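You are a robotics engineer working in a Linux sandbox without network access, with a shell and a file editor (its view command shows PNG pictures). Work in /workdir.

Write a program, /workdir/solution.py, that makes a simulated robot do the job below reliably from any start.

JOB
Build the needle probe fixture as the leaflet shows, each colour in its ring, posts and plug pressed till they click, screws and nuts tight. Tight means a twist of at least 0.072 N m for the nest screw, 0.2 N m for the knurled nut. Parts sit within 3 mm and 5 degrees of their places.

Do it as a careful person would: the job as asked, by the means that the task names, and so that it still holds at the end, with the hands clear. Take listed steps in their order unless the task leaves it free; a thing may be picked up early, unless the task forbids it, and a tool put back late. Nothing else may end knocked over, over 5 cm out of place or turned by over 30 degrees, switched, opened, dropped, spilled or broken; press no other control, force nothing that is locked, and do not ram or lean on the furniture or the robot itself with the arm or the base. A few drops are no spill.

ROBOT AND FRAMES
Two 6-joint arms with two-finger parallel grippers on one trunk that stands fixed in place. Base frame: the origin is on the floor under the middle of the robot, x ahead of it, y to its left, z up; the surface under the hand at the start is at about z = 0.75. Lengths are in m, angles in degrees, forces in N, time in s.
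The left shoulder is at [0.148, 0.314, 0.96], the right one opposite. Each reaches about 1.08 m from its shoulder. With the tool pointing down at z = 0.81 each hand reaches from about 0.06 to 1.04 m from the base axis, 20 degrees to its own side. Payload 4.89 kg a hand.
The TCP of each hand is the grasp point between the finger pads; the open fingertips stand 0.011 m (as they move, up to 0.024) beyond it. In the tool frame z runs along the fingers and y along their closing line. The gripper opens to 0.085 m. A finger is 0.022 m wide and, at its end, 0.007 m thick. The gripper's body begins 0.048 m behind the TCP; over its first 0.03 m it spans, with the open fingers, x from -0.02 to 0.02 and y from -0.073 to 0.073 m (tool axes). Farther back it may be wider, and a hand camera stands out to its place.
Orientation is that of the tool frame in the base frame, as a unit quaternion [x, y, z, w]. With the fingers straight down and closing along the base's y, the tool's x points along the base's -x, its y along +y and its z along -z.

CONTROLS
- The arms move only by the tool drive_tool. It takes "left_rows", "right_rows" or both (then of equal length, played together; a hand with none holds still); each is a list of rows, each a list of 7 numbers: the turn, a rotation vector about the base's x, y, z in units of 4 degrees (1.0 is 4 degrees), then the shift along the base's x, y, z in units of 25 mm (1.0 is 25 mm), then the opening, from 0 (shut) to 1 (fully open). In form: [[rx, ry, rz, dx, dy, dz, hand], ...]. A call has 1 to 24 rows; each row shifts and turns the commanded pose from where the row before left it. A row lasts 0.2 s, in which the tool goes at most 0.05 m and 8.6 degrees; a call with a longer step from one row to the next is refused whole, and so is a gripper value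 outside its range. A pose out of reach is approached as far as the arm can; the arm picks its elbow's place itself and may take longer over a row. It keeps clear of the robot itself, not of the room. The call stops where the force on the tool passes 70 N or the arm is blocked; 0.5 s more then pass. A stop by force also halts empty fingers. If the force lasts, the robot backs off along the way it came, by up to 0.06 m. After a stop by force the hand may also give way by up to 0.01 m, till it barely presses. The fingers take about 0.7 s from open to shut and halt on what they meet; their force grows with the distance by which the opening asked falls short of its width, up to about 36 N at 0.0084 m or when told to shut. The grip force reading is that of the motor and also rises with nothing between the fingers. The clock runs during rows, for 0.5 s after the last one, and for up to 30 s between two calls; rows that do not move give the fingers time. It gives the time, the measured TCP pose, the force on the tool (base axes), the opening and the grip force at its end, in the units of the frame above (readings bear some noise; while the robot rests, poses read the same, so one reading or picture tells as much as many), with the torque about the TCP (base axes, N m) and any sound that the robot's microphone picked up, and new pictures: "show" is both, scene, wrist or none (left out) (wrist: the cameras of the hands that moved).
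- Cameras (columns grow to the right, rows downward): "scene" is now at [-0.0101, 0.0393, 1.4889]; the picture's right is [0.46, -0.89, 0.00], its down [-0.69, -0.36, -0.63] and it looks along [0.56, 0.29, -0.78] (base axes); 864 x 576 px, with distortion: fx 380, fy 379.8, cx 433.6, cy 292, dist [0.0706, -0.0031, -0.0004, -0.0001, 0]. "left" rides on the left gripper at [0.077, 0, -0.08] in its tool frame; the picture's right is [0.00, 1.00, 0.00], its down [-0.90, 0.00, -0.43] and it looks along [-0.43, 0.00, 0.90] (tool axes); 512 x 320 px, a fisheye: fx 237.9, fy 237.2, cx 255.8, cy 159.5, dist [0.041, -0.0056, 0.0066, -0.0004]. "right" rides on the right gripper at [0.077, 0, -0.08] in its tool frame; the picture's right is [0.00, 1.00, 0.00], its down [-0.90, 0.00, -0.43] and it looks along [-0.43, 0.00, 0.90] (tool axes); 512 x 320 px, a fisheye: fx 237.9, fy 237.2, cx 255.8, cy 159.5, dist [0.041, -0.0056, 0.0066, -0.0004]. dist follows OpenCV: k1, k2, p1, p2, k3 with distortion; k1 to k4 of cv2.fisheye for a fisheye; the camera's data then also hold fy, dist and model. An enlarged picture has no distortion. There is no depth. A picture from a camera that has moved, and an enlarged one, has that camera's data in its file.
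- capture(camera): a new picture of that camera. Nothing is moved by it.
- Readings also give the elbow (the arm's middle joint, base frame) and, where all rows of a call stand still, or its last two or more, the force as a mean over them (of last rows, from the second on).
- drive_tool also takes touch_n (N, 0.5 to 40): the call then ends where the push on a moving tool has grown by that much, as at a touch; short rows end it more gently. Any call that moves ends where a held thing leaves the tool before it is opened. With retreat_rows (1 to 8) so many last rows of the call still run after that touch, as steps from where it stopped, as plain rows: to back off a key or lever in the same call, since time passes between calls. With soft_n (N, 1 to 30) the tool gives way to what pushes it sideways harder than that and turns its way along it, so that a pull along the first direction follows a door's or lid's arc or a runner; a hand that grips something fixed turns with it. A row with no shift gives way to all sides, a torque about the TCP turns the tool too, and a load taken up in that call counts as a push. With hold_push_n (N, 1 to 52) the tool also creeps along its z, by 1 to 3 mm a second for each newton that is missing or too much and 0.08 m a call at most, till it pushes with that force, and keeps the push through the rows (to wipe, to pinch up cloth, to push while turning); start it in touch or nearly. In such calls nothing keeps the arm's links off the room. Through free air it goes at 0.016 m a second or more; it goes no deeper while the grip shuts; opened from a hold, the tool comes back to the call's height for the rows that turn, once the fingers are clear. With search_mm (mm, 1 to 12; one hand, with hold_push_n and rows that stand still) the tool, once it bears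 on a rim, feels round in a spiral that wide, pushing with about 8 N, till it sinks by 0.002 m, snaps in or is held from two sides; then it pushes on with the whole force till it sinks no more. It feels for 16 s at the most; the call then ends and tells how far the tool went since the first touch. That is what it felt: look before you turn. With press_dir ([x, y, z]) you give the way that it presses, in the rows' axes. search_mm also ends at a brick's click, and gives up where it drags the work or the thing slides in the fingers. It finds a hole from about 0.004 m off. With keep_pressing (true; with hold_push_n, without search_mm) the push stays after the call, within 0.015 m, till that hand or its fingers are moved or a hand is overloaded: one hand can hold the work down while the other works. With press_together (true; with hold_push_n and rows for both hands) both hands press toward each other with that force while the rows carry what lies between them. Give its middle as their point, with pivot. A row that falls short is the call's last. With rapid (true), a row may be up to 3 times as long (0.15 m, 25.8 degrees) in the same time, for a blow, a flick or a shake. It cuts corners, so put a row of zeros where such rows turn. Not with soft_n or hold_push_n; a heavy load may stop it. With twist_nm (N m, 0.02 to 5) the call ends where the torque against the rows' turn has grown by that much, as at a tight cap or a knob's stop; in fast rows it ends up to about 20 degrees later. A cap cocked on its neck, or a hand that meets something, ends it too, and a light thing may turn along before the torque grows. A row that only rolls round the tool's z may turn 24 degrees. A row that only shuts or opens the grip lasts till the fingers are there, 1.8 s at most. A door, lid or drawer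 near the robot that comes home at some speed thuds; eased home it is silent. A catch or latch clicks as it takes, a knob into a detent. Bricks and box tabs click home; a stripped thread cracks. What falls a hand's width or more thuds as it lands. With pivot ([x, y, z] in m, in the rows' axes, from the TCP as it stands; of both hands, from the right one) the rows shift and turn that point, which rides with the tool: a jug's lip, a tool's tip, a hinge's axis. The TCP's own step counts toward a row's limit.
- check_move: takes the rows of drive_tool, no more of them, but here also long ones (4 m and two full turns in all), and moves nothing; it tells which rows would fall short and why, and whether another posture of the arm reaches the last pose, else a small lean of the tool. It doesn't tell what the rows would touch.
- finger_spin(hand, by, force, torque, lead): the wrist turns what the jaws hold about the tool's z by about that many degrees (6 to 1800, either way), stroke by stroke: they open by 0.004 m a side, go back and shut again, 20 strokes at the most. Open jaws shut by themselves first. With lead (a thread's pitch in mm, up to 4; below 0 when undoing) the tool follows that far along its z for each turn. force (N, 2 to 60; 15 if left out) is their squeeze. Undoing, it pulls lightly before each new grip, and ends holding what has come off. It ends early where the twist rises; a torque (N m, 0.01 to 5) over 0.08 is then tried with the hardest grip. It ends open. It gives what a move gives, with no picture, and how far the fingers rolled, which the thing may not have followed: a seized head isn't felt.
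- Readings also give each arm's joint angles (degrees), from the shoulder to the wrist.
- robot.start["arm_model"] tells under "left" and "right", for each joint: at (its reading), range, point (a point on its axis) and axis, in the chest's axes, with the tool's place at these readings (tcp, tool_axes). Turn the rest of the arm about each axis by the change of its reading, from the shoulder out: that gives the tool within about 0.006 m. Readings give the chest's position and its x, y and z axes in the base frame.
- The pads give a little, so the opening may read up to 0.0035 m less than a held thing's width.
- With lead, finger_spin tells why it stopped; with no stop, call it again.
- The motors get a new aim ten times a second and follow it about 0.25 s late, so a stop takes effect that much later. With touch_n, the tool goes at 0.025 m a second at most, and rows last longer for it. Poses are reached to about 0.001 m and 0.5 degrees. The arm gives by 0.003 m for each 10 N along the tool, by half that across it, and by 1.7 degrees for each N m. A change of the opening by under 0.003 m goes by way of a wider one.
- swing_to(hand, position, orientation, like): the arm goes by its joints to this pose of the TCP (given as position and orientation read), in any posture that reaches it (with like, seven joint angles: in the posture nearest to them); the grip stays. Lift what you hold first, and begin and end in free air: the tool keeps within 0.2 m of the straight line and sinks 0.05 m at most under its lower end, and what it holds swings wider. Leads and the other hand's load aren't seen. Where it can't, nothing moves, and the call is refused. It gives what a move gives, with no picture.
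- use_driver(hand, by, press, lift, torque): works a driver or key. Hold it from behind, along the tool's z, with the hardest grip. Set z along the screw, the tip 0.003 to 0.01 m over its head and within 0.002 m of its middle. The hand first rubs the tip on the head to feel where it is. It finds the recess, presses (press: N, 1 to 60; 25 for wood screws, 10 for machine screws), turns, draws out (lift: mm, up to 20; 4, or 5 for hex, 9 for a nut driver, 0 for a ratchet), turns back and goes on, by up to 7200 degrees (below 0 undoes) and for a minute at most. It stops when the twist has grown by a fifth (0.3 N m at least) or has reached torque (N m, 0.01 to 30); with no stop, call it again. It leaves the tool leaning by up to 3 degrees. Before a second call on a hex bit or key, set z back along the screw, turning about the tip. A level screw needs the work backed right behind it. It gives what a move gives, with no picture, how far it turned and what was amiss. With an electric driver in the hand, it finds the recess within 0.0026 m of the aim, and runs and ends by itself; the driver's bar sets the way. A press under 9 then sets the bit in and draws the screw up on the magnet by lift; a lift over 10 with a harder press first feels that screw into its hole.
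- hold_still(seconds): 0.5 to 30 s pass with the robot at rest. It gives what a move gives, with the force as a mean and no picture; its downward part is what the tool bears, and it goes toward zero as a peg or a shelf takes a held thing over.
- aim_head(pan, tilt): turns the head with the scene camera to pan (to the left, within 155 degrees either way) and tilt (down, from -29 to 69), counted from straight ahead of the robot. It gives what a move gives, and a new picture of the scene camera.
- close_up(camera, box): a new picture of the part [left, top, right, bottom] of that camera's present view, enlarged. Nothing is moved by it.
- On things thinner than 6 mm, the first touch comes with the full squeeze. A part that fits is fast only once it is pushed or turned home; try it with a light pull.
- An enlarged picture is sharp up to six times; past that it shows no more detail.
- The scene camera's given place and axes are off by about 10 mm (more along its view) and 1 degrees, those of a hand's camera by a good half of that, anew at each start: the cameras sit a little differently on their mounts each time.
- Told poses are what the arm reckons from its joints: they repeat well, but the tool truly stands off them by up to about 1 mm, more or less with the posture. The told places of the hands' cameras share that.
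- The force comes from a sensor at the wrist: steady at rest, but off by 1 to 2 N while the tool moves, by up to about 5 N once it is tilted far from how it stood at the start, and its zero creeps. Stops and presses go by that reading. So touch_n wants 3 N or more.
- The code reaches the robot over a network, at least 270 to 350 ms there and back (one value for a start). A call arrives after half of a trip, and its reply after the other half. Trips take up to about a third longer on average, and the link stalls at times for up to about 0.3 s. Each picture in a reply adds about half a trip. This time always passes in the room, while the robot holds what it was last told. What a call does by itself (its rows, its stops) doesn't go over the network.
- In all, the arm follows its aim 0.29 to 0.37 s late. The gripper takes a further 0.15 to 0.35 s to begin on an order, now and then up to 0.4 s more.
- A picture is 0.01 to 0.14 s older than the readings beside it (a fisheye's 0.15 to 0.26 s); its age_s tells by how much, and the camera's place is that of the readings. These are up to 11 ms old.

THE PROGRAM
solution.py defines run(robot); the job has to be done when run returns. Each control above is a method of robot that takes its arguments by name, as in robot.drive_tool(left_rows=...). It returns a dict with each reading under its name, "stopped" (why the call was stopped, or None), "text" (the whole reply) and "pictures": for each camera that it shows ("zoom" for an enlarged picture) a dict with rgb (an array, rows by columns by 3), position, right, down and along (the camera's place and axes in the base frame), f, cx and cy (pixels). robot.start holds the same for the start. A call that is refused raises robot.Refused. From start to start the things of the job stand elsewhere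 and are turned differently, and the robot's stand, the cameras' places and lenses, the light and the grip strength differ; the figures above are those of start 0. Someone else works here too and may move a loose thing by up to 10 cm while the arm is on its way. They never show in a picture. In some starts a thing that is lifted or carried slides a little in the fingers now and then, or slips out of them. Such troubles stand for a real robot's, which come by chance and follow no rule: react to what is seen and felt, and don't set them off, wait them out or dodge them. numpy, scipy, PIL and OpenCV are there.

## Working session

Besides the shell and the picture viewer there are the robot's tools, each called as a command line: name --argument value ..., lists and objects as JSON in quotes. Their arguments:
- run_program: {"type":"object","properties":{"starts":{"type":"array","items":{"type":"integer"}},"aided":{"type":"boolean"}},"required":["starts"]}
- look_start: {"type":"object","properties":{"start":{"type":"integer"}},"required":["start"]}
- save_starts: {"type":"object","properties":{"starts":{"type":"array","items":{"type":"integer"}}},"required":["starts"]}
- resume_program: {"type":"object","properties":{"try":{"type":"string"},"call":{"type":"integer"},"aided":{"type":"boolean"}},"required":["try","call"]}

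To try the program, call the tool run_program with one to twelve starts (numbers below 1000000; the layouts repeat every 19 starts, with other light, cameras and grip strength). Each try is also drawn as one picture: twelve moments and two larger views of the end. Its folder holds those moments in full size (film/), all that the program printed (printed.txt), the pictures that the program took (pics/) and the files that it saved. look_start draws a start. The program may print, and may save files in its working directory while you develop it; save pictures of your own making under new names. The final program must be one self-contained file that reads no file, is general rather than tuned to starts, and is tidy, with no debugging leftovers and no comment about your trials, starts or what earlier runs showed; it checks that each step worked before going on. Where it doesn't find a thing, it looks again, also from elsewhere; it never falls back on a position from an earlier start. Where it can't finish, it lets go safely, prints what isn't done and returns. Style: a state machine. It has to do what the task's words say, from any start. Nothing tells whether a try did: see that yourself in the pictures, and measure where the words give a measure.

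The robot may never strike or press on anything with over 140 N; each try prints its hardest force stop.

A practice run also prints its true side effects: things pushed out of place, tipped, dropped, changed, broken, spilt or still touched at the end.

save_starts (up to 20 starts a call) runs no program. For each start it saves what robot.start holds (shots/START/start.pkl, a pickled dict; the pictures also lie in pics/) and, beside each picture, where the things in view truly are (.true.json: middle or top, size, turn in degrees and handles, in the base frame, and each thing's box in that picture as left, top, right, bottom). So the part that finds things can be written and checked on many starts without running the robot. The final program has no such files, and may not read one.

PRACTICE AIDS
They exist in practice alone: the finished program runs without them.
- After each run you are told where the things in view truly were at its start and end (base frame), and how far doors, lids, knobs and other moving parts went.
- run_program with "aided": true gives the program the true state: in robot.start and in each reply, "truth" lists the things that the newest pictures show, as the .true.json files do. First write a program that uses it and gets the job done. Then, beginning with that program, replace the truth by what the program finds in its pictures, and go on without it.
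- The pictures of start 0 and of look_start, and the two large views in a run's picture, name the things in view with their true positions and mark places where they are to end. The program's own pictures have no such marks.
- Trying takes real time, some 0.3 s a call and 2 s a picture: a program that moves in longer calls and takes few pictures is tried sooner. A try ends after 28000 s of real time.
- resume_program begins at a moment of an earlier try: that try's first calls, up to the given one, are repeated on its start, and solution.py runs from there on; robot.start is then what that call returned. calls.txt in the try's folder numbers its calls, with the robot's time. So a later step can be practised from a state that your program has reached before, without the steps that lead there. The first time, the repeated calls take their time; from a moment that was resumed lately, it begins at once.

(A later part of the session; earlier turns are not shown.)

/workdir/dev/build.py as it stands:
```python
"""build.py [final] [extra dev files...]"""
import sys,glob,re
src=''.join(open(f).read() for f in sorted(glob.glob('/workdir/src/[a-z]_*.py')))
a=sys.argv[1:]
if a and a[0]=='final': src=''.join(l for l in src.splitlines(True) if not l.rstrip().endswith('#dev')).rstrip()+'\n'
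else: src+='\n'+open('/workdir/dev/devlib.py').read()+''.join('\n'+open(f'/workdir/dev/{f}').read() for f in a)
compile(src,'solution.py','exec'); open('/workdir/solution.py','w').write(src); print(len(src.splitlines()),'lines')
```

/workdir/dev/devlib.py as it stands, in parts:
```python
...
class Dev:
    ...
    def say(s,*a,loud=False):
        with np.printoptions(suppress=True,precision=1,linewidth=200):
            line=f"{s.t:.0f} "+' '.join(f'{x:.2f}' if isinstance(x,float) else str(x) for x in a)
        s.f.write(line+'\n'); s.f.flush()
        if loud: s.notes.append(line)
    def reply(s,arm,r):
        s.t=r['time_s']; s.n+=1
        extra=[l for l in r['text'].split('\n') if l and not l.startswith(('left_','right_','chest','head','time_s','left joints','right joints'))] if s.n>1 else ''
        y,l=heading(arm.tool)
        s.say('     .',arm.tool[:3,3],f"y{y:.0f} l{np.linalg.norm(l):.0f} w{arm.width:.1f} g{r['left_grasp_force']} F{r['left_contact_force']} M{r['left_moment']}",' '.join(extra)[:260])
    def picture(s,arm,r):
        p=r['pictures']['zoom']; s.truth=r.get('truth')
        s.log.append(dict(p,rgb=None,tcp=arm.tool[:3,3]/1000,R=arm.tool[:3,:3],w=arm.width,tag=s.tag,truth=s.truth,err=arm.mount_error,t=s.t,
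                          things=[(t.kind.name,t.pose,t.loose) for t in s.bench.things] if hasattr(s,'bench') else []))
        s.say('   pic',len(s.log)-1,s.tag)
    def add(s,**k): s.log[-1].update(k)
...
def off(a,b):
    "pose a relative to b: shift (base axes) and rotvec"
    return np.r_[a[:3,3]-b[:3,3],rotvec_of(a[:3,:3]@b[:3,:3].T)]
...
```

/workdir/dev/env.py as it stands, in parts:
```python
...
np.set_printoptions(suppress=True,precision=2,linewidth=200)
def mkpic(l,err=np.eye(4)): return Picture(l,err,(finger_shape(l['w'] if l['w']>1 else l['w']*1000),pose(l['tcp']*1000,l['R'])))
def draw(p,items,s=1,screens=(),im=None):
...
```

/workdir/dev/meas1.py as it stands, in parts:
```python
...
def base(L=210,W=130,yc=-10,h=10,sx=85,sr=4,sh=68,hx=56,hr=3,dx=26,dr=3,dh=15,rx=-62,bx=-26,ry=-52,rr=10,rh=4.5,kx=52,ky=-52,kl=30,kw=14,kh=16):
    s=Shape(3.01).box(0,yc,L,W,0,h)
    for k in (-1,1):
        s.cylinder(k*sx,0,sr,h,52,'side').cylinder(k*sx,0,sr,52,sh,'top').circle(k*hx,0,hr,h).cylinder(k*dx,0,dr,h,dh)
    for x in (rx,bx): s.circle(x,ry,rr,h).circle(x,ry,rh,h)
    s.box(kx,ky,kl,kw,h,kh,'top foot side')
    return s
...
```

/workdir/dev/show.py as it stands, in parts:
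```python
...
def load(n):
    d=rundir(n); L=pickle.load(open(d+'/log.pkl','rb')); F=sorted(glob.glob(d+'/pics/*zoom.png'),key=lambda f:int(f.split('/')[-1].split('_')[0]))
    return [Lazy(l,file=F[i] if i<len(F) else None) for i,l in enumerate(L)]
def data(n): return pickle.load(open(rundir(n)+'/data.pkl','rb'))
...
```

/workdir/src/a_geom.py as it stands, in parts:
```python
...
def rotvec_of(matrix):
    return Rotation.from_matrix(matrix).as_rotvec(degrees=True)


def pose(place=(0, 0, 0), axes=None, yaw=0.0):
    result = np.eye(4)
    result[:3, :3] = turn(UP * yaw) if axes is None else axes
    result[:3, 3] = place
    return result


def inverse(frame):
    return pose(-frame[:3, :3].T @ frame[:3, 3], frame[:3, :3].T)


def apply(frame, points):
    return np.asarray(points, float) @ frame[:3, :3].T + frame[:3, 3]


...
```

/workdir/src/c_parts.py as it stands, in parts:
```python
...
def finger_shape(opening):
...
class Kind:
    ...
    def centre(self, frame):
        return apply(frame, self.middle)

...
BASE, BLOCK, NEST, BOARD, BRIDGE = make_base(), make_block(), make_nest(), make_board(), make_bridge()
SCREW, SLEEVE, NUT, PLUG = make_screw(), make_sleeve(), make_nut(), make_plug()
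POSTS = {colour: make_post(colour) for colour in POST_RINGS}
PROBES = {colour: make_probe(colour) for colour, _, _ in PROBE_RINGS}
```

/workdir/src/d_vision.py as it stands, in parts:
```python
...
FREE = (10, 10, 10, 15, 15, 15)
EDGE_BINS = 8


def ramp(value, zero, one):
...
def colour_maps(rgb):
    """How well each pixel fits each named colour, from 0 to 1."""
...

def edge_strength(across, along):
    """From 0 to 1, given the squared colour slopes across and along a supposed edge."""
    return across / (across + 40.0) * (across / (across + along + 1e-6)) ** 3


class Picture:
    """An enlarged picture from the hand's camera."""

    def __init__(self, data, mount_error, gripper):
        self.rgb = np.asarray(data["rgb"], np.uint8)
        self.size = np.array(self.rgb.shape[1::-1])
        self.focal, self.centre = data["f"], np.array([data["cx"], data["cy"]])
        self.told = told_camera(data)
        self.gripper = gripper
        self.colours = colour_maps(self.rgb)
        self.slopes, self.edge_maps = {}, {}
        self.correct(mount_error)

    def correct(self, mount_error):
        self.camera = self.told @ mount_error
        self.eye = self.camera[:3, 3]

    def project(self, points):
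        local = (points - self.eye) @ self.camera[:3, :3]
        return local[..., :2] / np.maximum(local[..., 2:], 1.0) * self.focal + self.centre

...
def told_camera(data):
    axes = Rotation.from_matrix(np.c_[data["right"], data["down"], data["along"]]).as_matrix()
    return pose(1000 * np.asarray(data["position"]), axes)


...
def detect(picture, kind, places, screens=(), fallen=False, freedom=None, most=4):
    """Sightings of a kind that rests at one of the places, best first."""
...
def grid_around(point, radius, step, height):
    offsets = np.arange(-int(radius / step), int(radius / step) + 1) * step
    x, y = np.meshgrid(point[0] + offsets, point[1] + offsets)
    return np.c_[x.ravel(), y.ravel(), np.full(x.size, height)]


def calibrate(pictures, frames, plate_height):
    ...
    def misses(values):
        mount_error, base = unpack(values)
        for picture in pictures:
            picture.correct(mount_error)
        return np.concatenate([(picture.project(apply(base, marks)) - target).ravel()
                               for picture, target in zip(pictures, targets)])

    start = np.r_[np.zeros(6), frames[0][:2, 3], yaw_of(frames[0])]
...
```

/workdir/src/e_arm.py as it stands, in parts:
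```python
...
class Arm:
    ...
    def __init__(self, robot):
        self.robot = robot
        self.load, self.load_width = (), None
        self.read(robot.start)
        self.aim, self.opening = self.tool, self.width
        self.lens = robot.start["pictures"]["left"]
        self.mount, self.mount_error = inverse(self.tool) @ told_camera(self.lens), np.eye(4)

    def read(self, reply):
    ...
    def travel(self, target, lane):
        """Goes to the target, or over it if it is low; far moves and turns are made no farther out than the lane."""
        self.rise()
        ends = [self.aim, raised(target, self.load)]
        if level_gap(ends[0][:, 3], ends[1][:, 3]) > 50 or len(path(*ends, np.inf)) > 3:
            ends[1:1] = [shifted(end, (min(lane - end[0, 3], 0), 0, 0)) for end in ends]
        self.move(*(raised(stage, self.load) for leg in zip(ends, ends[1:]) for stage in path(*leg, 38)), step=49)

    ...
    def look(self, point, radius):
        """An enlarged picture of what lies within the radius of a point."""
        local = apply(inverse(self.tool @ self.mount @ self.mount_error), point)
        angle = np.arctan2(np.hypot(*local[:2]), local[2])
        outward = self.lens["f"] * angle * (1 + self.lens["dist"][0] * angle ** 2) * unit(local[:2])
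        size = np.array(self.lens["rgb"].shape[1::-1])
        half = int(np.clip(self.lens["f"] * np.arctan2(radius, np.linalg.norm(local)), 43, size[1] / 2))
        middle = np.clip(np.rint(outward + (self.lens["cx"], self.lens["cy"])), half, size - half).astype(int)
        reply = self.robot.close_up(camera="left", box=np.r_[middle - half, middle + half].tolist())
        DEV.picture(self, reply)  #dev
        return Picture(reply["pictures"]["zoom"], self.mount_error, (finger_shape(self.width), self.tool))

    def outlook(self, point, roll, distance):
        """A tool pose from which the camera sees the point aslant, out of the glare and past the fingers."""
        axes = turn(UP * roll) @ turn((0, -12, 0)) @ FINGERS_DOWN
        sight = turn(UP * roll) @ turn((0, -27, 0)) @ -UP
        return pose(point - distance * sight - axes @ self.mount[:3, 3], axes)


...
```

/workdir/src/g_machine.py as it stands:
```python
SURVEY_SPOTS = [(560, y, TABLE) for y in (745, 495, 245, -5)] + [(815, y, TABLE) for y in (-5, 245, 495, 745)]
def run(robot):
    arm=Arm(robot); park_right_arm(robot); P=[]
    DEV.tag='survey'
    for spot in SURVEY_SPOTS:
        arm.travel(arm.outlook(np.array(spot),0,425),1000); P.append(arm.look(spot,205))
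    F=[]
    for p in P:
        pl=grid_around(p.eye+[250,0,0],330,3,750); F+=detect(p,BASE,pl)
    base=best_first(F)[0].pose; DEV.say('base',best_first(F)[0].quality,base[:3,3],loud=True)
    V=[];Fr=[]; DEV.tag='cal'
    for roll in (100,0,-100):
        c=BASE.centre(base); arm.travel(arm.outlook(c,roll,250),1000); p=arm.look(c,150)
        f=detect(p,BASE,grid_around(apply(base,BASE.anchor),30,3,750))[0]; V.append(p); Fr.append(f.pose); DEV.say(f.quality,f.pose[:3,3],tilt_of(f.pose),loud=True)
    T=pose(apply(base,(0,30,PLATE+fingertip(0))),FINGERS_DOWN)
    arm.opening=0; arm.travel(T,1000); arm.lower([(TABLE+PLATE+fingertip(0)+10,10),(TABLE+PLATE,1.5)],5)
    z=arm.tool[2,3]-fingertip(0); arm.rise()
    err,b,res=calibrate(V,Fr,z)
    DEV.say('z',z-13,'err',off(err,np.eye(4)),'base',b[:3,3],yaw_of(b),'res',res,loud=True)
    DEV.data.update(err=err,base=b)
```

View /tmp/a.png

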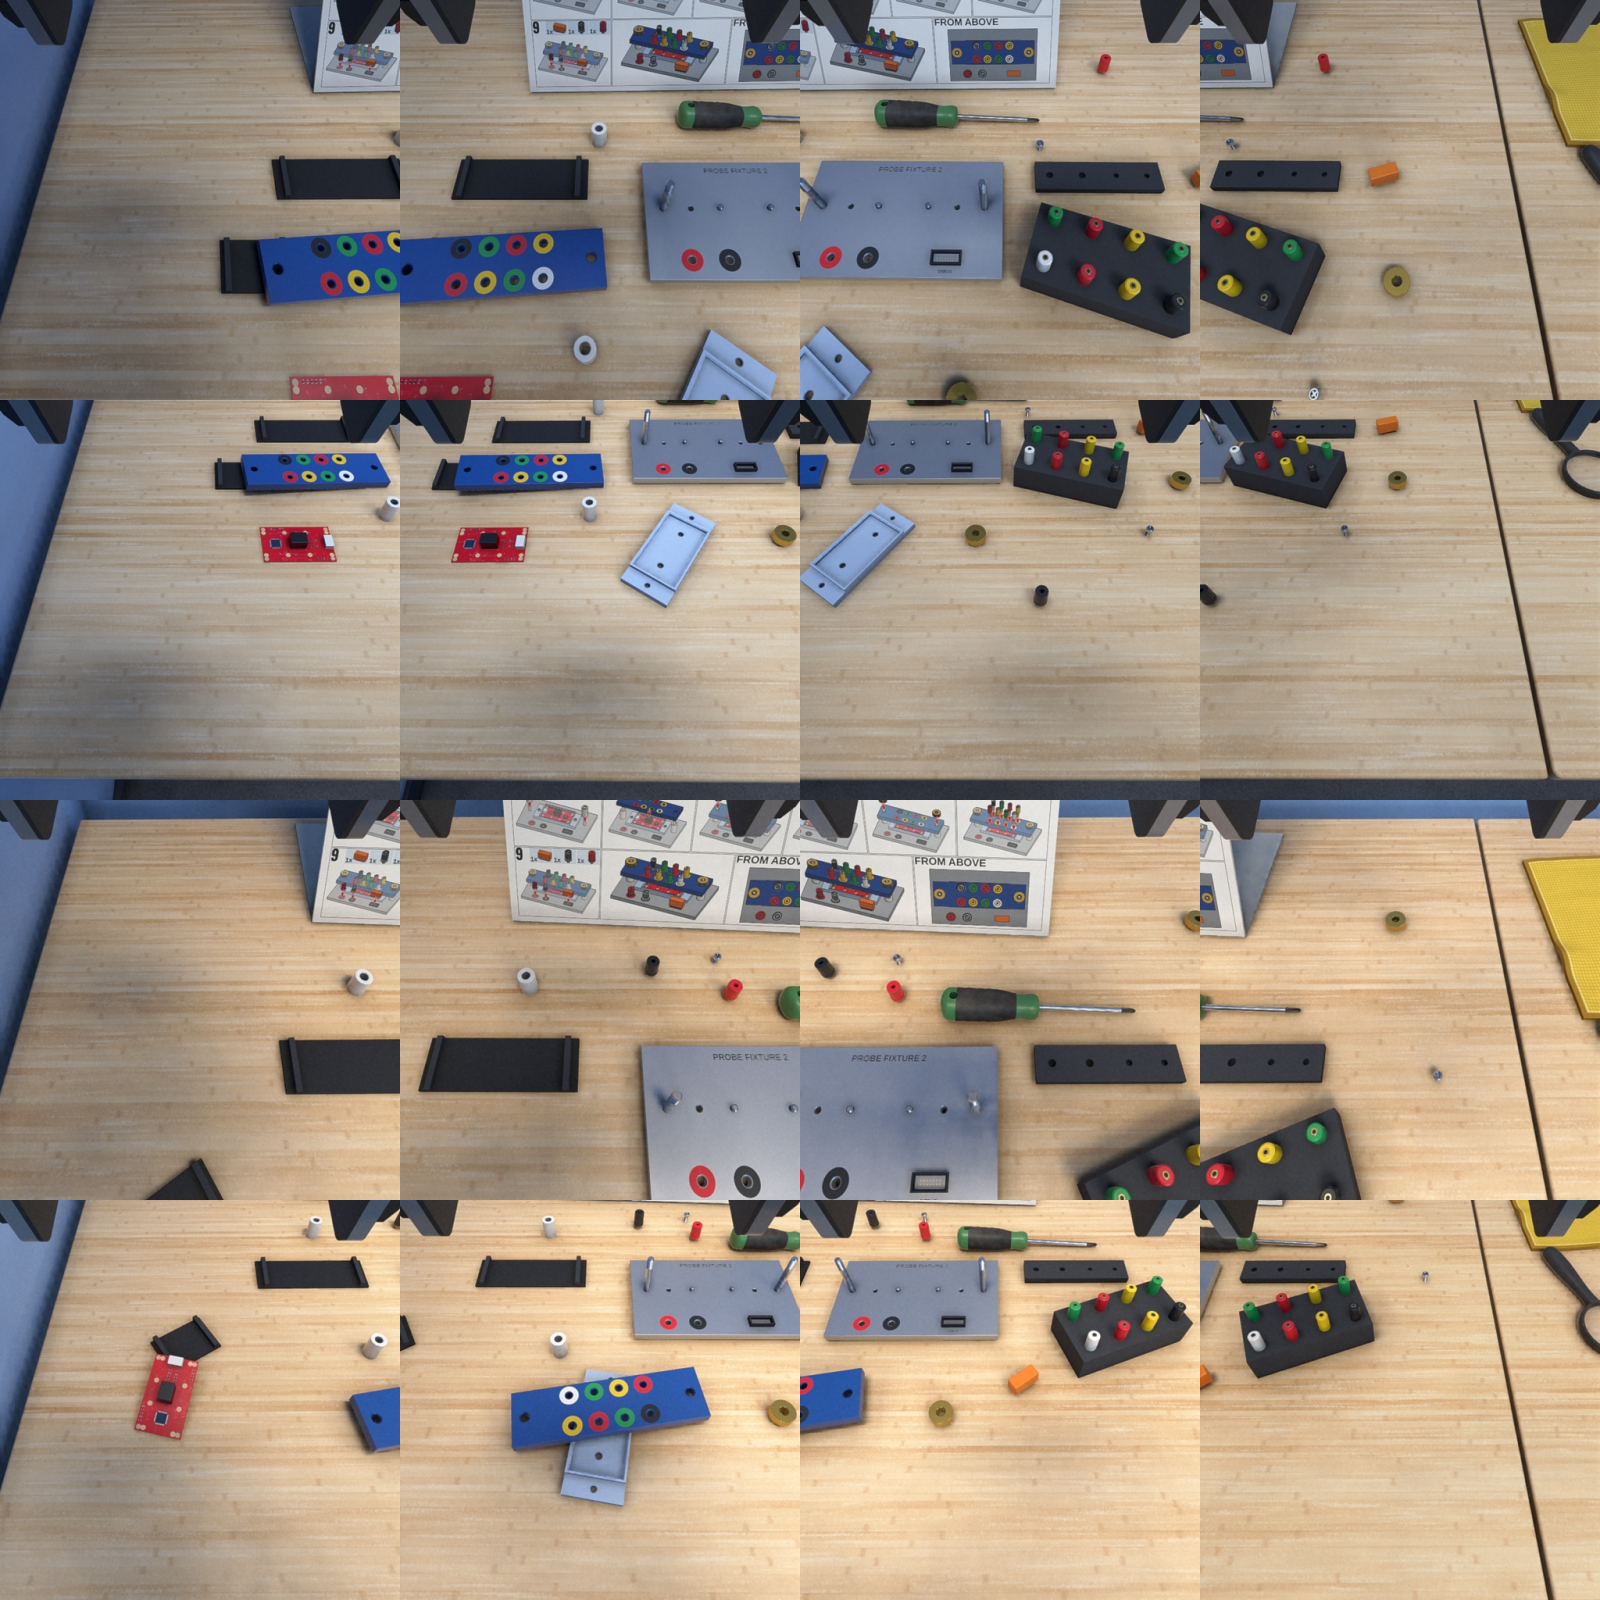

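```bash
cd /workdir/dev; python3 - <<'E'
from env import *
for s in range(19):
    im=cv2.imread(f'/workdir/shots/{s}/pics/000_left.png')[...,::-1]
    w=colour_maps(im)['wood']>0.5; w&=im.max(2)<245
    m=np.median(im[w],0); print(s,w.sum(),m,(m/m[1]).round(2),end=' | ' if s%3<2 else '\n')
print()
for r in ('10_1','10_2','10_13','10_18','7_4','7_12','7_20','7_21','7_24','7_25'):
    L=load(r); px=np.vstack([l['rgb'][::8,::8].reshape(-1,3) for l in L[3:8]]).astype(float)+1
    im=L[5 if r[0]=='1' else 4]['rgb'][470:,150:370].reshape(-1,3).astype(float)+1; sat=1-im.min(1)/im.max(1); im=im[sat<np.percentile(sat,50)]; im=im[im.sum(1)>np.median(im.sum(1))]
    print(r,np.median(px,0),np.median(px/px[:,1:2],0),'leaflet',np.median(im,0),np.median(im/im[:,1:2],0))
E
```

```text
0 38393 [228. 207. 170.] [1.1  1.   0.82] | 1 43716 [203. 192. 171.] [1.06 1.   0.89] | 2 101481 [203. 176. 146.] [1.15 1.   0.83]
3 42660 [212. 192. 168.] [1.1  1.   0.88] | 4 32757 [227. 211. 189.] [1.08 1.   0.9 ] | 5 88325 [180. 160. 144.] [1.12 1.   0.9 ]
6 87125 [199. 176. 148.] [1.13 1.   0.84] | 7 62581 [227. 207. 177.] [1.1  1.   0.86] | 8 96710 [208. 184. 154.] [1.13 1.   0.84]
9 39157 [213. 184. 158.] [1.16 1.   0.86] | 10 57351 [221. 199. 175.] [1.11 1.   0.88] | 11 12509 [224. 190. 157.] [1.18 1.   0.83]
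12 21187 [224. 189. 155.] [1.19 1.   0.82] | 13 40064 [230. 204. 171.] [1.13 1.   0.84] | 14 97813 [231. 206. 166.] [1.12 1.   0.81]
15 50042 [219. 192. 158.] [1.14 1.   0.82] | 16 53267 [218. 192. 164.] [1.14 1.   0.85] | 17 30206 [228. 205. 179.] [1.11 1.   0.87]
18 56929 [219. 202. 176.] [1.08 1.   0.87] | 
10_1 [155. 143. 131.] [1.08 1.   0.89] leaflet [192. 204. 218.] [0.95 1.   1.07]
10_2 [167. 141. 118.] [1.17 1.   0.83] leaflet [187. 183. 182.] [1.02 1.   0.99]
10_13 [192. 166. 140.] [1.14 1.   0.83] leaflet [231. 229. 226.] [1.   1.   0.99]
10_18 [176. 162. 144.] [1.08 1.   0.88] leaflet [213. 223. 231.] [0.96 1.   1.04]
7_4 [203. 184. 162.] [1.08 1.   0.88] leaflet [231. 236. 241.] [0.98 1.   1.02]
7_12 [212. 181. 147.] [1.17 1.   0.8 ] leaflet [256. 256. 247.] [1.   1.   0.97]
7_20 [199. 174. 149.] [1.14 1.   0.84] leaflet [238. 239. 239.] [1. 1. 1.]
7_21 [182. 150. 122.] [1.19 1.   0.81] leaflet [193. 183. 177.] [1.05 1.   0.97]
7_24 [200. 169. 139.] [1.17 1.   0.82] leaflet [240. 235. 231.] [1.02 1.   0.98]
7_25 [192. 164. 138.] [1.16 1.   0.84] leaflet [218. 213. 211.] [1.02 1.   0.99]
```

```bash
cd /workdir; python3 - <<'E'
s=open('src/d_vision.py').read()
s=s.replace('''    def __init__(self, data, mount_error, gripper):''','''    def __init__(self, data, gripper, mount_error, gains):''')
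s=s.replace('''        self.colours = colour_maps(self.rgb)
        self.slopes, self.edge_maps = {}, {}
        self.correct(mount_error)
''','''        self.slopes, self.edge_maps = {}, {}
        self.correct(mount_error)
        self.balance(gains)

    def balance(self, gains):
        self.colours = colour_maps(np.minimum(self.rgb * gains, 255))
''')
s=s.replace('''def edge_strength(across, along):''','''def white_balance(pictures):
    """Gains for red, green and blue that take out the colour cast; most of what is seen is the table's wood."""
    pixels = np.vstack([picture.rgb[::8, ::8].reshape(-1, 3) for picture in pictures]) + 1.0
    gains = WOOD / np.median(pixels / pixels[:, 1:2], axis=0)
    return np.clip(gains / gains.min(), 1, 1.25)


def edge_strength(across, along):''')
s=s.replace("EDGE_BINS = 8\n","EDGE_BINS = 8\nWOOD = np.array([1.135, 1.0, 0.845])\n")
s=s.replace('''        return np.concatenate([(picture.project(apply(base, marks)) - target).ravel()
                               for picture, target in zip(pictures, targets)])
''','''        return np.concatenate([(picture.project(apply(base, marks)) - target).ravel()
                               for picture, target in zip(pictures, targets)] + [values[3:6]])
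''')
open('src/d_vision.py','w').write(s)
s=open('src/e_arm.py').read()
s=s.replace('''Picture(reply["pictures"]["zoom"], self.mount_error, (finger_shape(self.width), self.tool))''','''Picture(reply["pictures"]["zoom"], (finger_shape(self.width), self.tool), self.mount_error, self.gains)''')
s=s.replace('''        self.mount, self.mount_error = inverse(self.tool) @ told_camera(self.lens), np.eye(4)
''','''        self.mount = inverse(self.tool) @ told_camera(self.lens)
        self.mount_error, self.gains = np.eye(4), np.ones(3)
''')
open('src/e_arm.py','w').write(s)
s=open('dev/env.py').read()
s=s.replace("def mkpic(l,err=np.eye(4)): return Picture(l,err,(finger_shape(l['w'] if l['w']>1 else l['w']*1000),pose(l['tcp']*1000,l['R'])))",
"class DEV:\n    tag=''\n    quiet=False\n    def say(*a,**k): DEV.quiet or print(*[f'{x:.2f}' if isinstance(x,float) else x for x in a])\n    def add(**k): pass\ndef off(a,b): return np.r_[a[:3,3]-b[:3,3],rotvec_of(a[:3,:3]@b[:3,:3].T)]\ndef mkpic(l,err=None,gains=None): return Picture(l,(finger_shape(l['w'] if l['w']>1 else l['w']*1000),pose(l['tcp']*1000,l['R'])),l.get('err',np.eye(4)) if err is None else err,l.get('gains',np.ones(3)) if gains is None else gains)\nKINDS={k.name:k for k in [BASE,BLOCK,NEST,BOARD,BRIDGE,SCREW,SLEEVE,NUT,PLUG,*POSTS.values(),*PROBES.values()]}")
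open('dev/env.py','w').write(s)
s=open('dev/devlib.py').read()
s=s.replace("err=arm.mount_error,","err=arm.mount_error,gains=arm.gains,")
open('dev/devlib.py','w').write(s)
s=open('src/g_machine.py').read()
s=s.replace('''    F=[]
''','''    F=[]; arm.gains=white_balance(P)
    for p in P: p.balance(arm.gains)
''')
s=s.replace('''    for roll in (100,0,-100):
        c=BASE.centre(base); arm.travel(arm.outlook(c,roll,250),1000); p=arm.look(c,150)
        f=detect(p,BASE,grid_around(apply(base,BASE.anchor),30,3,750))[0];''','''    for roll,aside,dist in ((100,0,240),(0,90,300),(0,-90,300),(-100,0,240)):
        c=BASE.centre(base); arm.travel(arm.outlook(c+(0,aside,0),roll,dist),1000); p=arm.look(c,150)
        f=detect(p,BASE,grid_around(apply(base,BASE.anchor),30,3,base[2,3]))[0];''')
s=s.replace("DEV.data.update(err=err,base=b)","DEV.data.update(err=err,base=b,gains=arm.gains)")
open('src/g_machine.py','w').write(s)
E
python3 dev/build.py
```

```text
937 lines
```

run_program --starts '[1,2,13,18,5,6,8,14]' --aided true

```text
start 1: the program ran to its end; ended at 74 s after 29 calls; force stops 0; side effects: none; picture: runs/011_start1/film.png
truly, at the start (base frame, m): board nest middle [0.601, 0.415, 0.756], turned -34.0 degrees; target board middle [0.612, 0.632, 0.758], turned 90.0 degrees; probe bridge middle [0.724, 0.594, 0.763], turned -85.0 degrees; red needle probe middle [0.746, 0.163, 0.783], turned -107.0 degrees; yellow needle probe middle [0.695, 0.141, 0.783], turned -107.0 degrees; green needle probe middle [0.724, 0.094, 0.783], turned -107.0 degrees; white needle probe middle [0.716, 0.209, 0.783], turned -107.0 degrees; black needle probe middle [0.684, 0.106, 0.783], turned -107.0 degrees; green needle probe middle [0.756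, 0.197, 0.783], turned -107.0 degrees; red needle probe middle [0.706, 0.175, 0.783], turned -107.0 degrees; yellow needle probe middle [0.735, 0.128, 0.783], turned -107.0 degrees; spacer sleeve middle [0.655, 0.512, 0.765], turned 171.0 degrees; spacer sleeve middle [0.871, 0.502, 0.765], turned 17.0 degrees; nest screw middle [0.624, 0.066, 0.758], turned 130.0 degrees; nest screw middle [0.859, 0.203, 0.758], turned 7.0 degrees; knurled nut middle [0.708, 0.002, 0.757], turned -75.0 degrees
truly, at the end (base frame, m): board nest middle [0.601, 0.415, 0.756], turned -34.0 degrees; target board middle [0.612, 0.632, 0.758], turned 90.0 degrees; probe bridge middle [0.724, 0.594, 0.763], turned -85.0 degrees; red needle probe middle [0.746, 0.163, 0.783], turned -107.0 degrees; yellow needle probe middle [0.695, 0.141, 0.783], turned -107.0 degrees; green needle probe middle [0.724, 0.094, 0.783], turned -107.0 degrees; white needle probe middle [0.716, 0.209, 0.783], turned -107.0 degrees; black needle probe middle [0.684, 0.106, 0.783], turned -107.0 degrees; green needle probe middle [0.756, 0.197, 0.783], turned -107.0 degrees; red needle probe middle [0.706, 0.175, 0.783], turned -107.0 degrees; yellow needle probe middle [0.735, 0.128, 0.783], turned -107.0 degrees; spacer sleeve middle [0.655, 0.512, 0.765], turned 171.0 degrees; spacer sleeve middle [0.871, 0.502, 0.765], turned 17.0 degrees; nest screw middle [0.624, 0.066, 0.758], turned 130.0 degrees; nest screw middle [0.859, 0.203, 0.758], turned 7.0 degrees; knurled nut middle [0.708, 0.002, 0.757], turned -75.0 degrees
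29 base 0.84 [776.1 345.3 747.2]
45 0.77 [784.4 347.5 748.6] 0.85
51 0.79 [775.4 346.  748.6] 0.62
54 0.83 [776.7 345.8 747.6] 0.84
60 0.80 [777.7 353.9 747.5] 0.58
74 z 749.80 err [ 0.3  0.8  0.2 -0.7  0.7 -0.1] base [780.3 350.3 749.8] -89.81 res 0.22
sim 74 real 98 cpu 16

start 2: the program ran to its end; ended at 74 s after 29 calls; force stops 0; side effects: none; picture: runs/011_start2/film.png
truly, at the start (base frame, m): board nest middle [0.564, 0.444, 0.756], turned -119.0 degrees; target board middle [0.659, 0.811, 0.758], turned 131.0 degrees; probe bridge middle [0.872, 0.675, 0.766], turned 38.0 degrees; red needle probe middle [0.767, 0.108, 0.783], turned -92.0 degrees; yellow needle probe middle [0.724, 0.074, 0.783], turned -92.0 degrees; green needle probe middle [0.764, 0.036, 0.783], turned -92.0 degrees; white needle probe middle [0.726, 0.146, 0.783], turned -92.0 degrees; black needle probe middle [0.722, 0.038, 0.783], turned -92.0 degrees; green needle probe middle [0.768, 0.144, 0.783], turned -92.0 degrees; red needle probe middle [0.725, 0.11, 0.783], turned -92.0 degrees; yellow needle probe middle [0.766, 0.072, 0.783], turned -92.0 degrees; spacer sleeve middle [0.643, 0.212, 0.765], turned -111.0 degrees; spacer sleeve middle [0.644, 0.272, 0.765], turned 74.0 degrees; nest screw middle [0.65, 0.013, 0.758], turned 50.0 degrees; nest screw middle [0.678, 0.323, 0.758], turned 55.0 degrees; knurled nut middle [0.961, 0.027, 0.757], turned -123.0 degrees
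truly, at the end (base frame, m): board nest middle [0.564, 0.444, 0.756], turned -119.0 degrees; target board middle [0.659, 0.811, 0.758], turned 131.0 degrees; probe bridge middle [0.872, 0.675, 0.766], turned 38.0 degrees; red needle probe middle [0.767, 0.108, 0.783], turned -92.0 degrees; yellow needle probe middle [0.724, 0.074, 0.783], turned -92.0 degrees; green needle probe middle [0.764, 0.036, 0.783], turned -92.0 degrees; white needle probe middle [0.726, 0.146, 0.783], turned -92.0 degrees; black needle probe middle [0.722, 0.038, 0.783], turned -92.0 degrees; green needle probe middle [0.768, 0.144, 0.783], turned -92.0 degrees; red needle probe middle [0.725, 0.11, 0.783], turned -92.0 degrees; yellow needle probe middle [0.766, 0.072, 0.783], turned -92.0 degrees; spacer sleeve middle [0.643, 0.212, 0.765], turned -111.0 degrees; spacer sleeve middle [0.644, 0.272, 0.765], turned 74.0 degrees; nest screw middle [0.65, 0.013, 0.758], turned 50.0 degrees; nest screw middle [0.678, 0.323, 0.758], turned 55.0 degrees; knurled nut middle [0.961, 0.027, 0.757], turned -123.0 degrees
31 base 0.80 [776.1 350.7 743.8]
46 0.74 [779.4 346.7 744.3] 0.63
52 0.76 [776.6 350.4 743.9] 0.67
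55 0.80 [776.4 350.4 744.4] 0.82
60 0.79 [781.4 351.2 744.1] 0.48
74 z 749.60 err [-0.4  1.5 -3.2 -0.8 -0.2 -0.1] base [779.9 349.2 749.6] -90.10 res 0.17
sim 74 real 89 cpu 14

start 13: the program ran to its end; ended at 74 s after 29 calls; force stops 0; side effects: none; picture: runs/011_start13/film.png
truly, at the start (base frame, m): board nest middle [0.498, 0.492, 0.756], turned 171.0 degrees; target board middle [0.538, 0.779, 0.765], turned 167.0 degrees; probe bridge middle [0.518, 0.485, 0.769], turned 99.0 degrees; red needle probe middle [0.631, 0.127, 0.783], turned -69.0 degrees; yellow needle probe middle [0.605, 0.078, 0.783], turned -69.0 degrees; green needle probe middle [0.657, 0.06, 0.783], turned -69.0 degrees; white needle probe middle [0.579, 0.146, 0.783], turned -69.0 degrees; black needle probe middle [0.617, 0.045, 0.783], turned -69.0 degrees; green needle probe middle [0.618, 0.161, 0.783], turned -69.0 degrees; red needle probe middle [0.592, 0.112, 0.783], turned -69.0 degrees; yellow needle probe middle [0.644, 0.093, 0.783], turned -69.0 degrees; spacer sleeve middle [0.802, 0.572, 0.765], turned -119.0 degrees; spacer sleeve middle [0.593, 0.542, 0.765], turned -27.0 degrees; knurled nut middle [0.888, 0.0, 0.757], turned 80.0 degrees; knurled nut middle [0.516, 0.305, 0.757], turned -32.0 degrees; red binding post middle [0.791, 0.354, 0.765], turned -148.0 degrees
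truly, at the end (base frame, m): board nest middle [0.498, 0.492, 0.756], turned 171.0 degrees; target board middle [0.538, 0.779, 0.765], turned 167.0 degrees; probe bridge middle [0.518, 0.485, 0.769], turned 99.0 degrees; red needle probe middle [0.631, 0.127, 0.783], turned -69.0 degrees; yellow needle probe middle [0.605, 0.078, 0.783], turned -69.0 degrees; green needle probe middle [0.657, 0.06, 0.783], turned -69.0 degrees; white needle probe middle [0.579, 0.146, 0.783], turned -69.0 degrees; black needle probe middle [0.617, 0.045, 0.783], turned -69.0 degrees; green needle probe middle [0.618, 0.161, 0.783], turned -69.0 degrees; red needle probe middle [0.592, 0.112, 0.783], turned -69.0 degrees; yellow needle probe middle [0.644, 0.093, 0.783], turned -69.0 degrees; spacer sleeve middle [0.802, 0.572, 0.765], turned -119.0 degrees; spacer sleeve middle [0.593, 0.542, 0.765], turned -27.0 degrees; nest screw middle [0.706, -0.041, 0.758], turned -4.0 degrees; nest screw middle [0.834, 0.361, 0.758], turned 120.0 degrees; knurled nut middle [0.888, 0.0, 0.757], turned 80.0 degrees
31 base 0.78 [680.3 350.3 751.1]
47 0.79 [678.7 349.1 749.8] 0.41
52 0.82 [680.4 351.  750. ] 0.33
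55 0.83 [680.  350.7 750. ] 0.31
61 0.84 [681.7 349.2 749. ] 0.55
74 z 749.60 err [-2.1  1.1  0.3  0.2  0.1  0.1] base [680.2 349.5 749.6] -90.01 res 0.11
sim 74 real 89 cpu 14

start 18: the program ran to its end; ended at 74 s after 29 calls; force stops 0; side effects: none; picture: runs/011_start18/film.png
truly, at the start (base frame, m): board nest middle [0.464, 0.456, 0.756], turned -38.0 degrees; target board middle [0.446, 0.582, 0.758], turned -21.0 degrees; probe bridge middle [0.797, 0.657, 0.764], turned 163.0 degrees; red needle probe middle [0.653, 0.17, 0.783], turned -89.0 degrees; yellow needle probe middle [0.612, 0.133, 0.783], turned -89.0 degrees; green needle probe middle [0.654, 0.098, 0.783], turned -89.0 degrees; white needle probe middle [0.61, 0.205, 0.783], turned -89.0 degrees; black needle probe middle [0.612, 0.097, 0.783], turned -89.0 degrees; green needle probe middle [0.652, 0.206, 0.783], turned -89.0 degrees; red needle probe middle [0.611, 0.169, 0.783], turned -89.0 degrees; yellow needle probe middle [0.654, 0.134, 0.783], turned -89.0 degrees; spacer sleeve middle [0.837, 0.361, 0.765], turned -25.0 degrees; spacer sleeve middle [0.712, 0.794, 0.765], turned 23.0 degrees; knurled nut middle [0.595, -0.028, 0.757], turned 180.0 degrees; knurled nut middle [0.489, 0.016, 0.757], turned 12.0 degrees; red binding post middle [0.711, -0.002, 0.765], turned 65.0 degrees
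truly, at the end (base frame, m): board nest middle [0.464, 0.456, 0.756], turned -38.0 degrees; target board middle [0.446, 0.582, 0.758], turned -21.0 degrees; probe bridge middle [0.797, 0.657, 0.764], turned 163.0 degrees; red needle probe middle [0.653, 0.17, 0.783], turned -89.0 degrees; yellow needle probe middle [0.612, 0.133, 0.783], turned -89.0 degrees; green needle probe middle [0.654, 0.098, 0.783], turned -89.0 degrees; white needle probe middle [0.61, 0.205, 0.783], turned -89.0 degrees; black needle probe middle [0.612, 0.097, 0.783], turned -89.0 degrees; green needle probe middle [0.652, 0.206, 0.783], turned -89.0 degrees; red needle probe middle [0.611, 0.169, 0.783], turned -89.0 degrees; yellow needle probe middle [0.654, 0.134, 0.783], turned -89.0 degrees; spacer sleeve middle [0.837, 0.361, 0.765], turned -25.0 degrees; nest screw middle [0.559, 0.169, 0.758], turned 162.0 degrees; nest screw middle [0.56, 0.131, 0.758], turned -123.0 degrees; knurled nut middle [0.595, -0.028, 0.757], turned 180.0 degrees; knurled nut middle [0.489, 0.016, 0.757], turned 12.0 degrees
31 base 0.78 [678.7 352.6 737.6]
46 0.77 [675.4 348.4 738.2] 0.20
51 0.83 [678.8 352.6 737.9] 0.16
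54 0.85 [678.8 353.1 737.9] 0.26
60 0.82 [683.  348.6 737.7] 0.06
74 z 749.20 err [-4.3  5.9 -8.7 -0.2  0.1  0. ] base [679.2 349.2 749.2] -90.06 res 0.13
sim 74 real 86 cpu 13

start 5: the program ran to its end; ended at 79 s after 29 calls; force stops 0; side effects: none; picture: runs/011_start5/film.png
truly, at the start (base frame, m): board nest middle [0.64, 0.62, 0.756], turned -156.0 degrees; target board middle [0.626, 0.501, 0.758], turned -162.0 degrees; probe bridge middle [0.757, 0.64, 0.765], turned -13.0 degrees; red needle probe middle [0.756, 0.188, 0.783], turned -90.0 degrees; yellow needle probe middle [0.714, 0.152, 0.783], turned -90.0 degrees; green needle probe middle [0.756, 0.116, 0.783], turned -90.0 degrees; white needle probe middle [0.715, 0.224, 0.783], turned -90.0 degrees; black needle probe middle [0.714, 0.116, 0.783], turned -90.0 degrees; green needle probe middle [0.757, 0.224, 0.783], turned -90.0 degrees; red needle probe middle [0.714, 0.188, 0.783], turned -90.0 degrees; yellow needle probe middle [0.756, 0.152, 0.783], turned -90.0 degrees; spacer sleeve middle [0.867, 0.518, 0.765], turned -163.0 degrees; spacer sleeve middle [0.572, 0.397, 0.765], turned -139.0 degrees; knurled nut middle [0.758, 0.026, 0.757], turned -118.0 degrees; knurled nut middle [0.572, 0.145, 0.757], turned 151.0 degrees; red binding post middle [0.802, 0.056, 0.765], turned 48.0 degrees
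truly, at the end (base frame, m): board nest middle [0.64, 0.62, 0.756], turned -156.0 degrees; target board middle [0.626, 0.501, 0.758], turned -162.0 degrees; probe bridge middle [0.757, 0.64, 0.765], turned -13.0 degrees; red needle probe middle [0.756, 0.188, 0.783], turned -90.0 degrees; yellow needle probe middle [0.714, 0.152, 0.783], turned -90.0 degrees; green needle probe middle [0.756, 0.116, 0.783], turned -90.0 degrees; white needle probe middle [0.715, 0.224, 0.783], turned -90.0 degrees; black needle probe middle [0.714, 0.116, 0.783], turned -90.0 degrees; green needle probe middle [0.757, 0.224, 0.783], turned -90.0 degrees; red needle probe middle [0.714, 0.188, 0.783], turned -90.0 degrees; yellow needle probe middle [0.756, 0.152, 0.783], turned -90.0 degrees; spacer sleeve middle [0.867, 0.518, 0.765], turned -163.0 degrees; spacer sleeve middle [0.572, 0.397, 0.765], turned -139.0 degrees; nest screw middle [0.844, 0.049, 0.758], turned 92.0 degrees; knurled nut middle [0.758, 0.026, 0.757], turned -118.0 degrees; knurled nut middle [0.572, 0.145, 0.757], turned 151.0 degrees
32 base 0.79 [788.7 398.6 748.7]
50 0.78 [777.7 409.  747.9] 0.89
56 0.79 [788.4 399.9 748.8] 0.91
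60 0.80 [787.  400.3 746.4] 0.93
65 0.81 [777.7 391.9 747.3] 1.05
79 z 749.80 err [-2.3 -6.1 -6.7 -0.1  0.4  0.8] base [779.2 400.6 749.8] -89.89 res 0.16
sim 79 real 104 cpu 16

start 6: the program ran to its end; ended at 76 s after 29 calls; force stops 0; side effects: none; picture: runs/011_start6/film.png
truly, at the start (base frame, m): board nest middle [0.516, 0.638, 0.756], turned 99.0 degrees; target board middle [0.802, 0.641, 0.765], turned -162.0 degrees; probe bridge middle [0.507, 0.606, 0.769], turned -66.0 degrees; red needle probe middle [0.702, 0.179, 0.783], turned -109.0 degrees; yellow needle probe middle [0.65, 0.159, 0.783], turned -109.0 degrees; green needle probe middle [0.678, 0.111, 0.783], turned -109.0 degrees; white needle probe middle [0.674, 0.227, 0.783], turned -109.0 degrees; black needle probe middle [0.638, 0.125, 0.783], turned -109.0 degrees; green needle probe middle [0.714, 0.213, 0.783], turned -109.0 degrees; red needle probe middle [0.662, 0.193, 0.783], turned -109.0 degrees; yellow needle probe middle [0.69, 0.145, 0.783], turned -109.0 degrees; spacer sleeve middle [0.625, 0.512, 0.765], turned 8.0 degrees; spacer sleeve middle [0.674, 0.545, 0.765], turned -34.0 degrees; nest screw middle [0.581, 0.146, 0.758], turned -140.0 degrees; knurled nut middle [0.541, 0.108, 0.757], turned -132.0 degrees; knurled nut middle [0.891, 0.057, 0.757], turned -154.0 degrees
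truly, at the end (base frame, m): board nest middle [0.516, 0.638, 0.756], turned 99.0 degrees; target board middle [0.802, 0.641, 0.765], turned -162.0 degrees; probe bridge middle [0.507, 0.606, 0.769], turned -66.0 degrees; red needle probe middle [0.702, 0.179, 0.783], turned -109.0 degrees; yellow needle probe middle [0.65, 0.159, 0.783], turned -109.0 degrees; green needle probe middle [0.678, 0.111, 0.783], turned -109.0 degrees; white needle probe middle [0.674, 0.227, 0.783], turned -109.0 degrees; black needle probe middle [0.638, 0.125, 0.783], turned -109.0 degrees; green needle probe middle [0.714, 0.213, 0.783], turned -109.0 degrees; red needle probe middle [0.662, 0.193, 0.783], turned -109.0 degrees; yellow needle probe middle [0.69, 0.145, 0.783], turned -109.0 degrees; spacer sleeve middle [0.625, 0.512, 0.765], turned 8.0 degrees; spacer sleeve middle [0.674, 0.545, 0.765], turned -34.0 degrees; nest screw middle [0.84, 0.449, 0.758], turned -89.0 degrees; nest screw middle [0.581, 0.146, 0.758], turned -140.0 degrees; knurled nut middle [0.541, 0.108, 0.757], turned -132.0 degrees
32 base 0.81 [737.5 400.4 745.4]
48 0.78 [727.7 405.7 745.5] 0.23
53 0.81 [737.  400.9 745.8] 0.15
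56 0.80 [735.9 400.9 745.6] 0.25
62 0.83 [730.  392.6 745.3] 0.21
76 z 750.40 err [-0.7 -2.6 -7.8 -0.1 -0.2  0.3] base [730.  399.4 750.4] -90.00 res 0.12
sim 76 real 89 cpu 14

start 8: the program ran to its end; ended at 77 s after 29 calls; force stops 0; side effects: none; picture: runs/011_start8/film.png
truly, at the start (base frame, m): board nest middle [0.506, 0.466, 0.756], turned 157.0 degrees; target board middle [0.667, 0.745, 0.758], turned -40.0 degrees; probe bridge middle [0.531, 0.467, 0.769], turned -26.0 degrees; red needle probe middle [0.756, 0.128, 0.783], turned -88.0 degrees; yellow needle probe middle [0.715, 0.091, 0.783], turned -88.0 degrees; green needle probe middle [0.759, 0.056, 0.783], turned -88.0 degrees; white needle probe middle [0.713, 0.163, 0.783], turned -88.0 degrees; black needle probe middle [0.717, 0.055, 0.783], turned -88.0 degrees; green needle probe middle [0.755, 0.164, 0.783], turned -88.0 degrees; red needle probe middle [0.714, 0.127, 0.783], turned -88.0 degrees; yellow needle probe middle [0.757, 0.092, 0.783], turned -88.0 degrees; spacer sleeve middle [0.661, 0.303, 0.765], turned 154.0 degrees; spacer sleeve middle [0.881, 0.361, 0.765], turned 109.0 degrees; knurled nut middle [0.601, 0.32, 0.757], turned -20.0 degrees; knurled nut middle [0.743, -0.067, 0.757], turned 92.0 degrees; red binding post middle [0.869, 0.445, 0.765], turned -91.0 degrees
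truly, at the end (base frame, m): board nest middle [0.506, 0.466, 0.756], turned 157.0 degrees; target board middle [0.667, 0.745, 0.758], turned -40.0 degrees; probe bridge middle [0.531, 0.467, 0.769], turned -26.0 degrees; red needle probe middle [0.756, 0.128, 0.783], turned -88.0 degrees; yellow needle probe middle [0.715, 0.091, 0.783], turned -88.0 degrees; green needle probe middle [0.759, 0.056, 0.783], turned -88.0 degrees; white needle probe middle [0.713, 0.163, 0.783], turned -88.0 degrees; black needle probe middle [0.717, 0.055, 0.783], turned -88.0 degrees; green needle probe middle [0.755, 0.164, 0.783], turned -88.0 degrees; red needle probe middle [0.714, 0.127, 0.783], turned -88.0 degrees; yellow needle probe middle [0.757, 0.092, 0.783], turned -88.0 degrees; spacer sleeve middle [0.661, 0.303, 0.765], turned 154.0 degrees; spacer sleeve middle [0.881, 0.361, 0.765], turned 109.0 degrees; nest screw middle [0.819, -0.044, 0.758], turned 80.0 degrees; knurled nut middle [0.601, 0.32, 0.757], turned -20.0 degrees; knurled nut middle [0.743, -0.067, 0.757], turned 92.0 degrees
31 base 0.82 [780.9 351.1 747.8]
48 0.76 [780.3 348.1 746.8] 0.23
54 0.79 [780.7 351.4 746.8] 0.20
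57 0.83 [780.9 350.9 747.4] 0.18
63 0.81 [783.6 349.5 746.7] 0.35
76 z 750.20 err [-0.9  2.3 -2.4 -0.1 -0.2 -0.2] base [781.8 349.2 750.2] -90.08 res 0.11
sim 76 real 103 cpu 16

start 14: the program ran to its end; ended at 77 s after 29 calls; force stops 0; side effects: none; picture: runs/011_start14/film.png
truly, at the start (base frame, m): board nest middle [0.62, 0.419, 0.756], turned 13.0 degrees; target board middle [0.82, 0.593, 0.76], turned 129.0 degrees; probe bridge middle [0.596, 0.416, 0.769], turned 175.0 degrees; red needle probe middle [0.752, 0.156, 0.783], turned -87.0 degrees; yellow needle probe middle [0.712, 0.119, 0.783], turned -87.0 degrees; green needle probe middle [0.755, 0.085, 0.783], turned -87.0 degrees; white needle probe middle [0.708, 0.19, 0.783], turned -87.0 degrees; black needle probe middle [0.713, 0.083, 0.783], turned -87.0 degrees; green needle probe middle [0.75, 0.192, 0.783], turned -87.0 degrees; red needle probe middle [0.71, 0.155, 0.783], turned -87.0 degrees; yellow needle probe middle [0.754, 0.12, 0.783], turned -87.0 degrees; spacer sleeve middle [0.879, 0.415, 0.765], turned -143.0 degrees; spacer sleeve middle [0.92, 0.333, 0.765], turned 16.0 degrees; nest screw middle [0.724, -0.063, 0.758], turned 135.0 degrees; nest screw middle [0.561, 0.237, 0.758], turned 63.0 degrees; knurled nut middle [0.64, -0.014, 0.757], turned -163.0 degrees
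truly, at the end (base frame, m): board nest middle [0.62, 0.419, 0.756], turned 13.0 degrees; target board middle [0.82, 0.593, 0.76], turned 129.0 degrees; probe bridge middle [0.596, 0.416, 0.769], turned 175.0 degrees; red needle probe middle [0.752, 0.156, 0.783], turned -87.0 degrees; yellow needle probe middle [0.712, 0.119, 0.783], turned -87.0 degrees; green needle probe middle [0.755, 0.085, 0.783], turned -87.0 degrees; white needle probe middle [0.708, 0.19, 0.783], turned -87.0 degrees; black needle probe middle [0.713, 0.083, 0.783], turned -87.0 degrees; green needle probe middle [0.75, 0.192, 0.783], turned -87.0 degrees; red needle probe middle [0.71, 0.155, 0.783], turned -87.0 degrees; yellow needle probe middle [0.754, 0.12, 0.783], turned -87.0 degrees; spacer sleeve middle [0.879, 0.415, 0.765], turned -143.0 degrees; spacer sleeve middle [0.92, 0.333, 0.765], turned 16.0 degrees; nest screw middle [0.724, -0.063, 0.758], turned 135.0 degrees; nest screw middle [0.561, 0.237, 0.758], turned 63.0 degrees; knurled nut middle [0.64, -0.014, 0.757], turned -163.0 degrees
31 base 0.83 [768.9 351.3 752.2]
49 0.78 [780.  340.7 753.5] 0.67
54 0.80 [768.6 351.  753. ] 0.79
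58 0.83 [769.8 351.6 752.6] 0.87
63 0.82 [782.6 358.8 753.4] 0.50
77 z 749.70 err [-2.3  0.7  8.  -1.   0.3 -0.2] base [779.6 350.2 749.7] -90.05 res 0.24
sim 77 real 106 cpu 16
```

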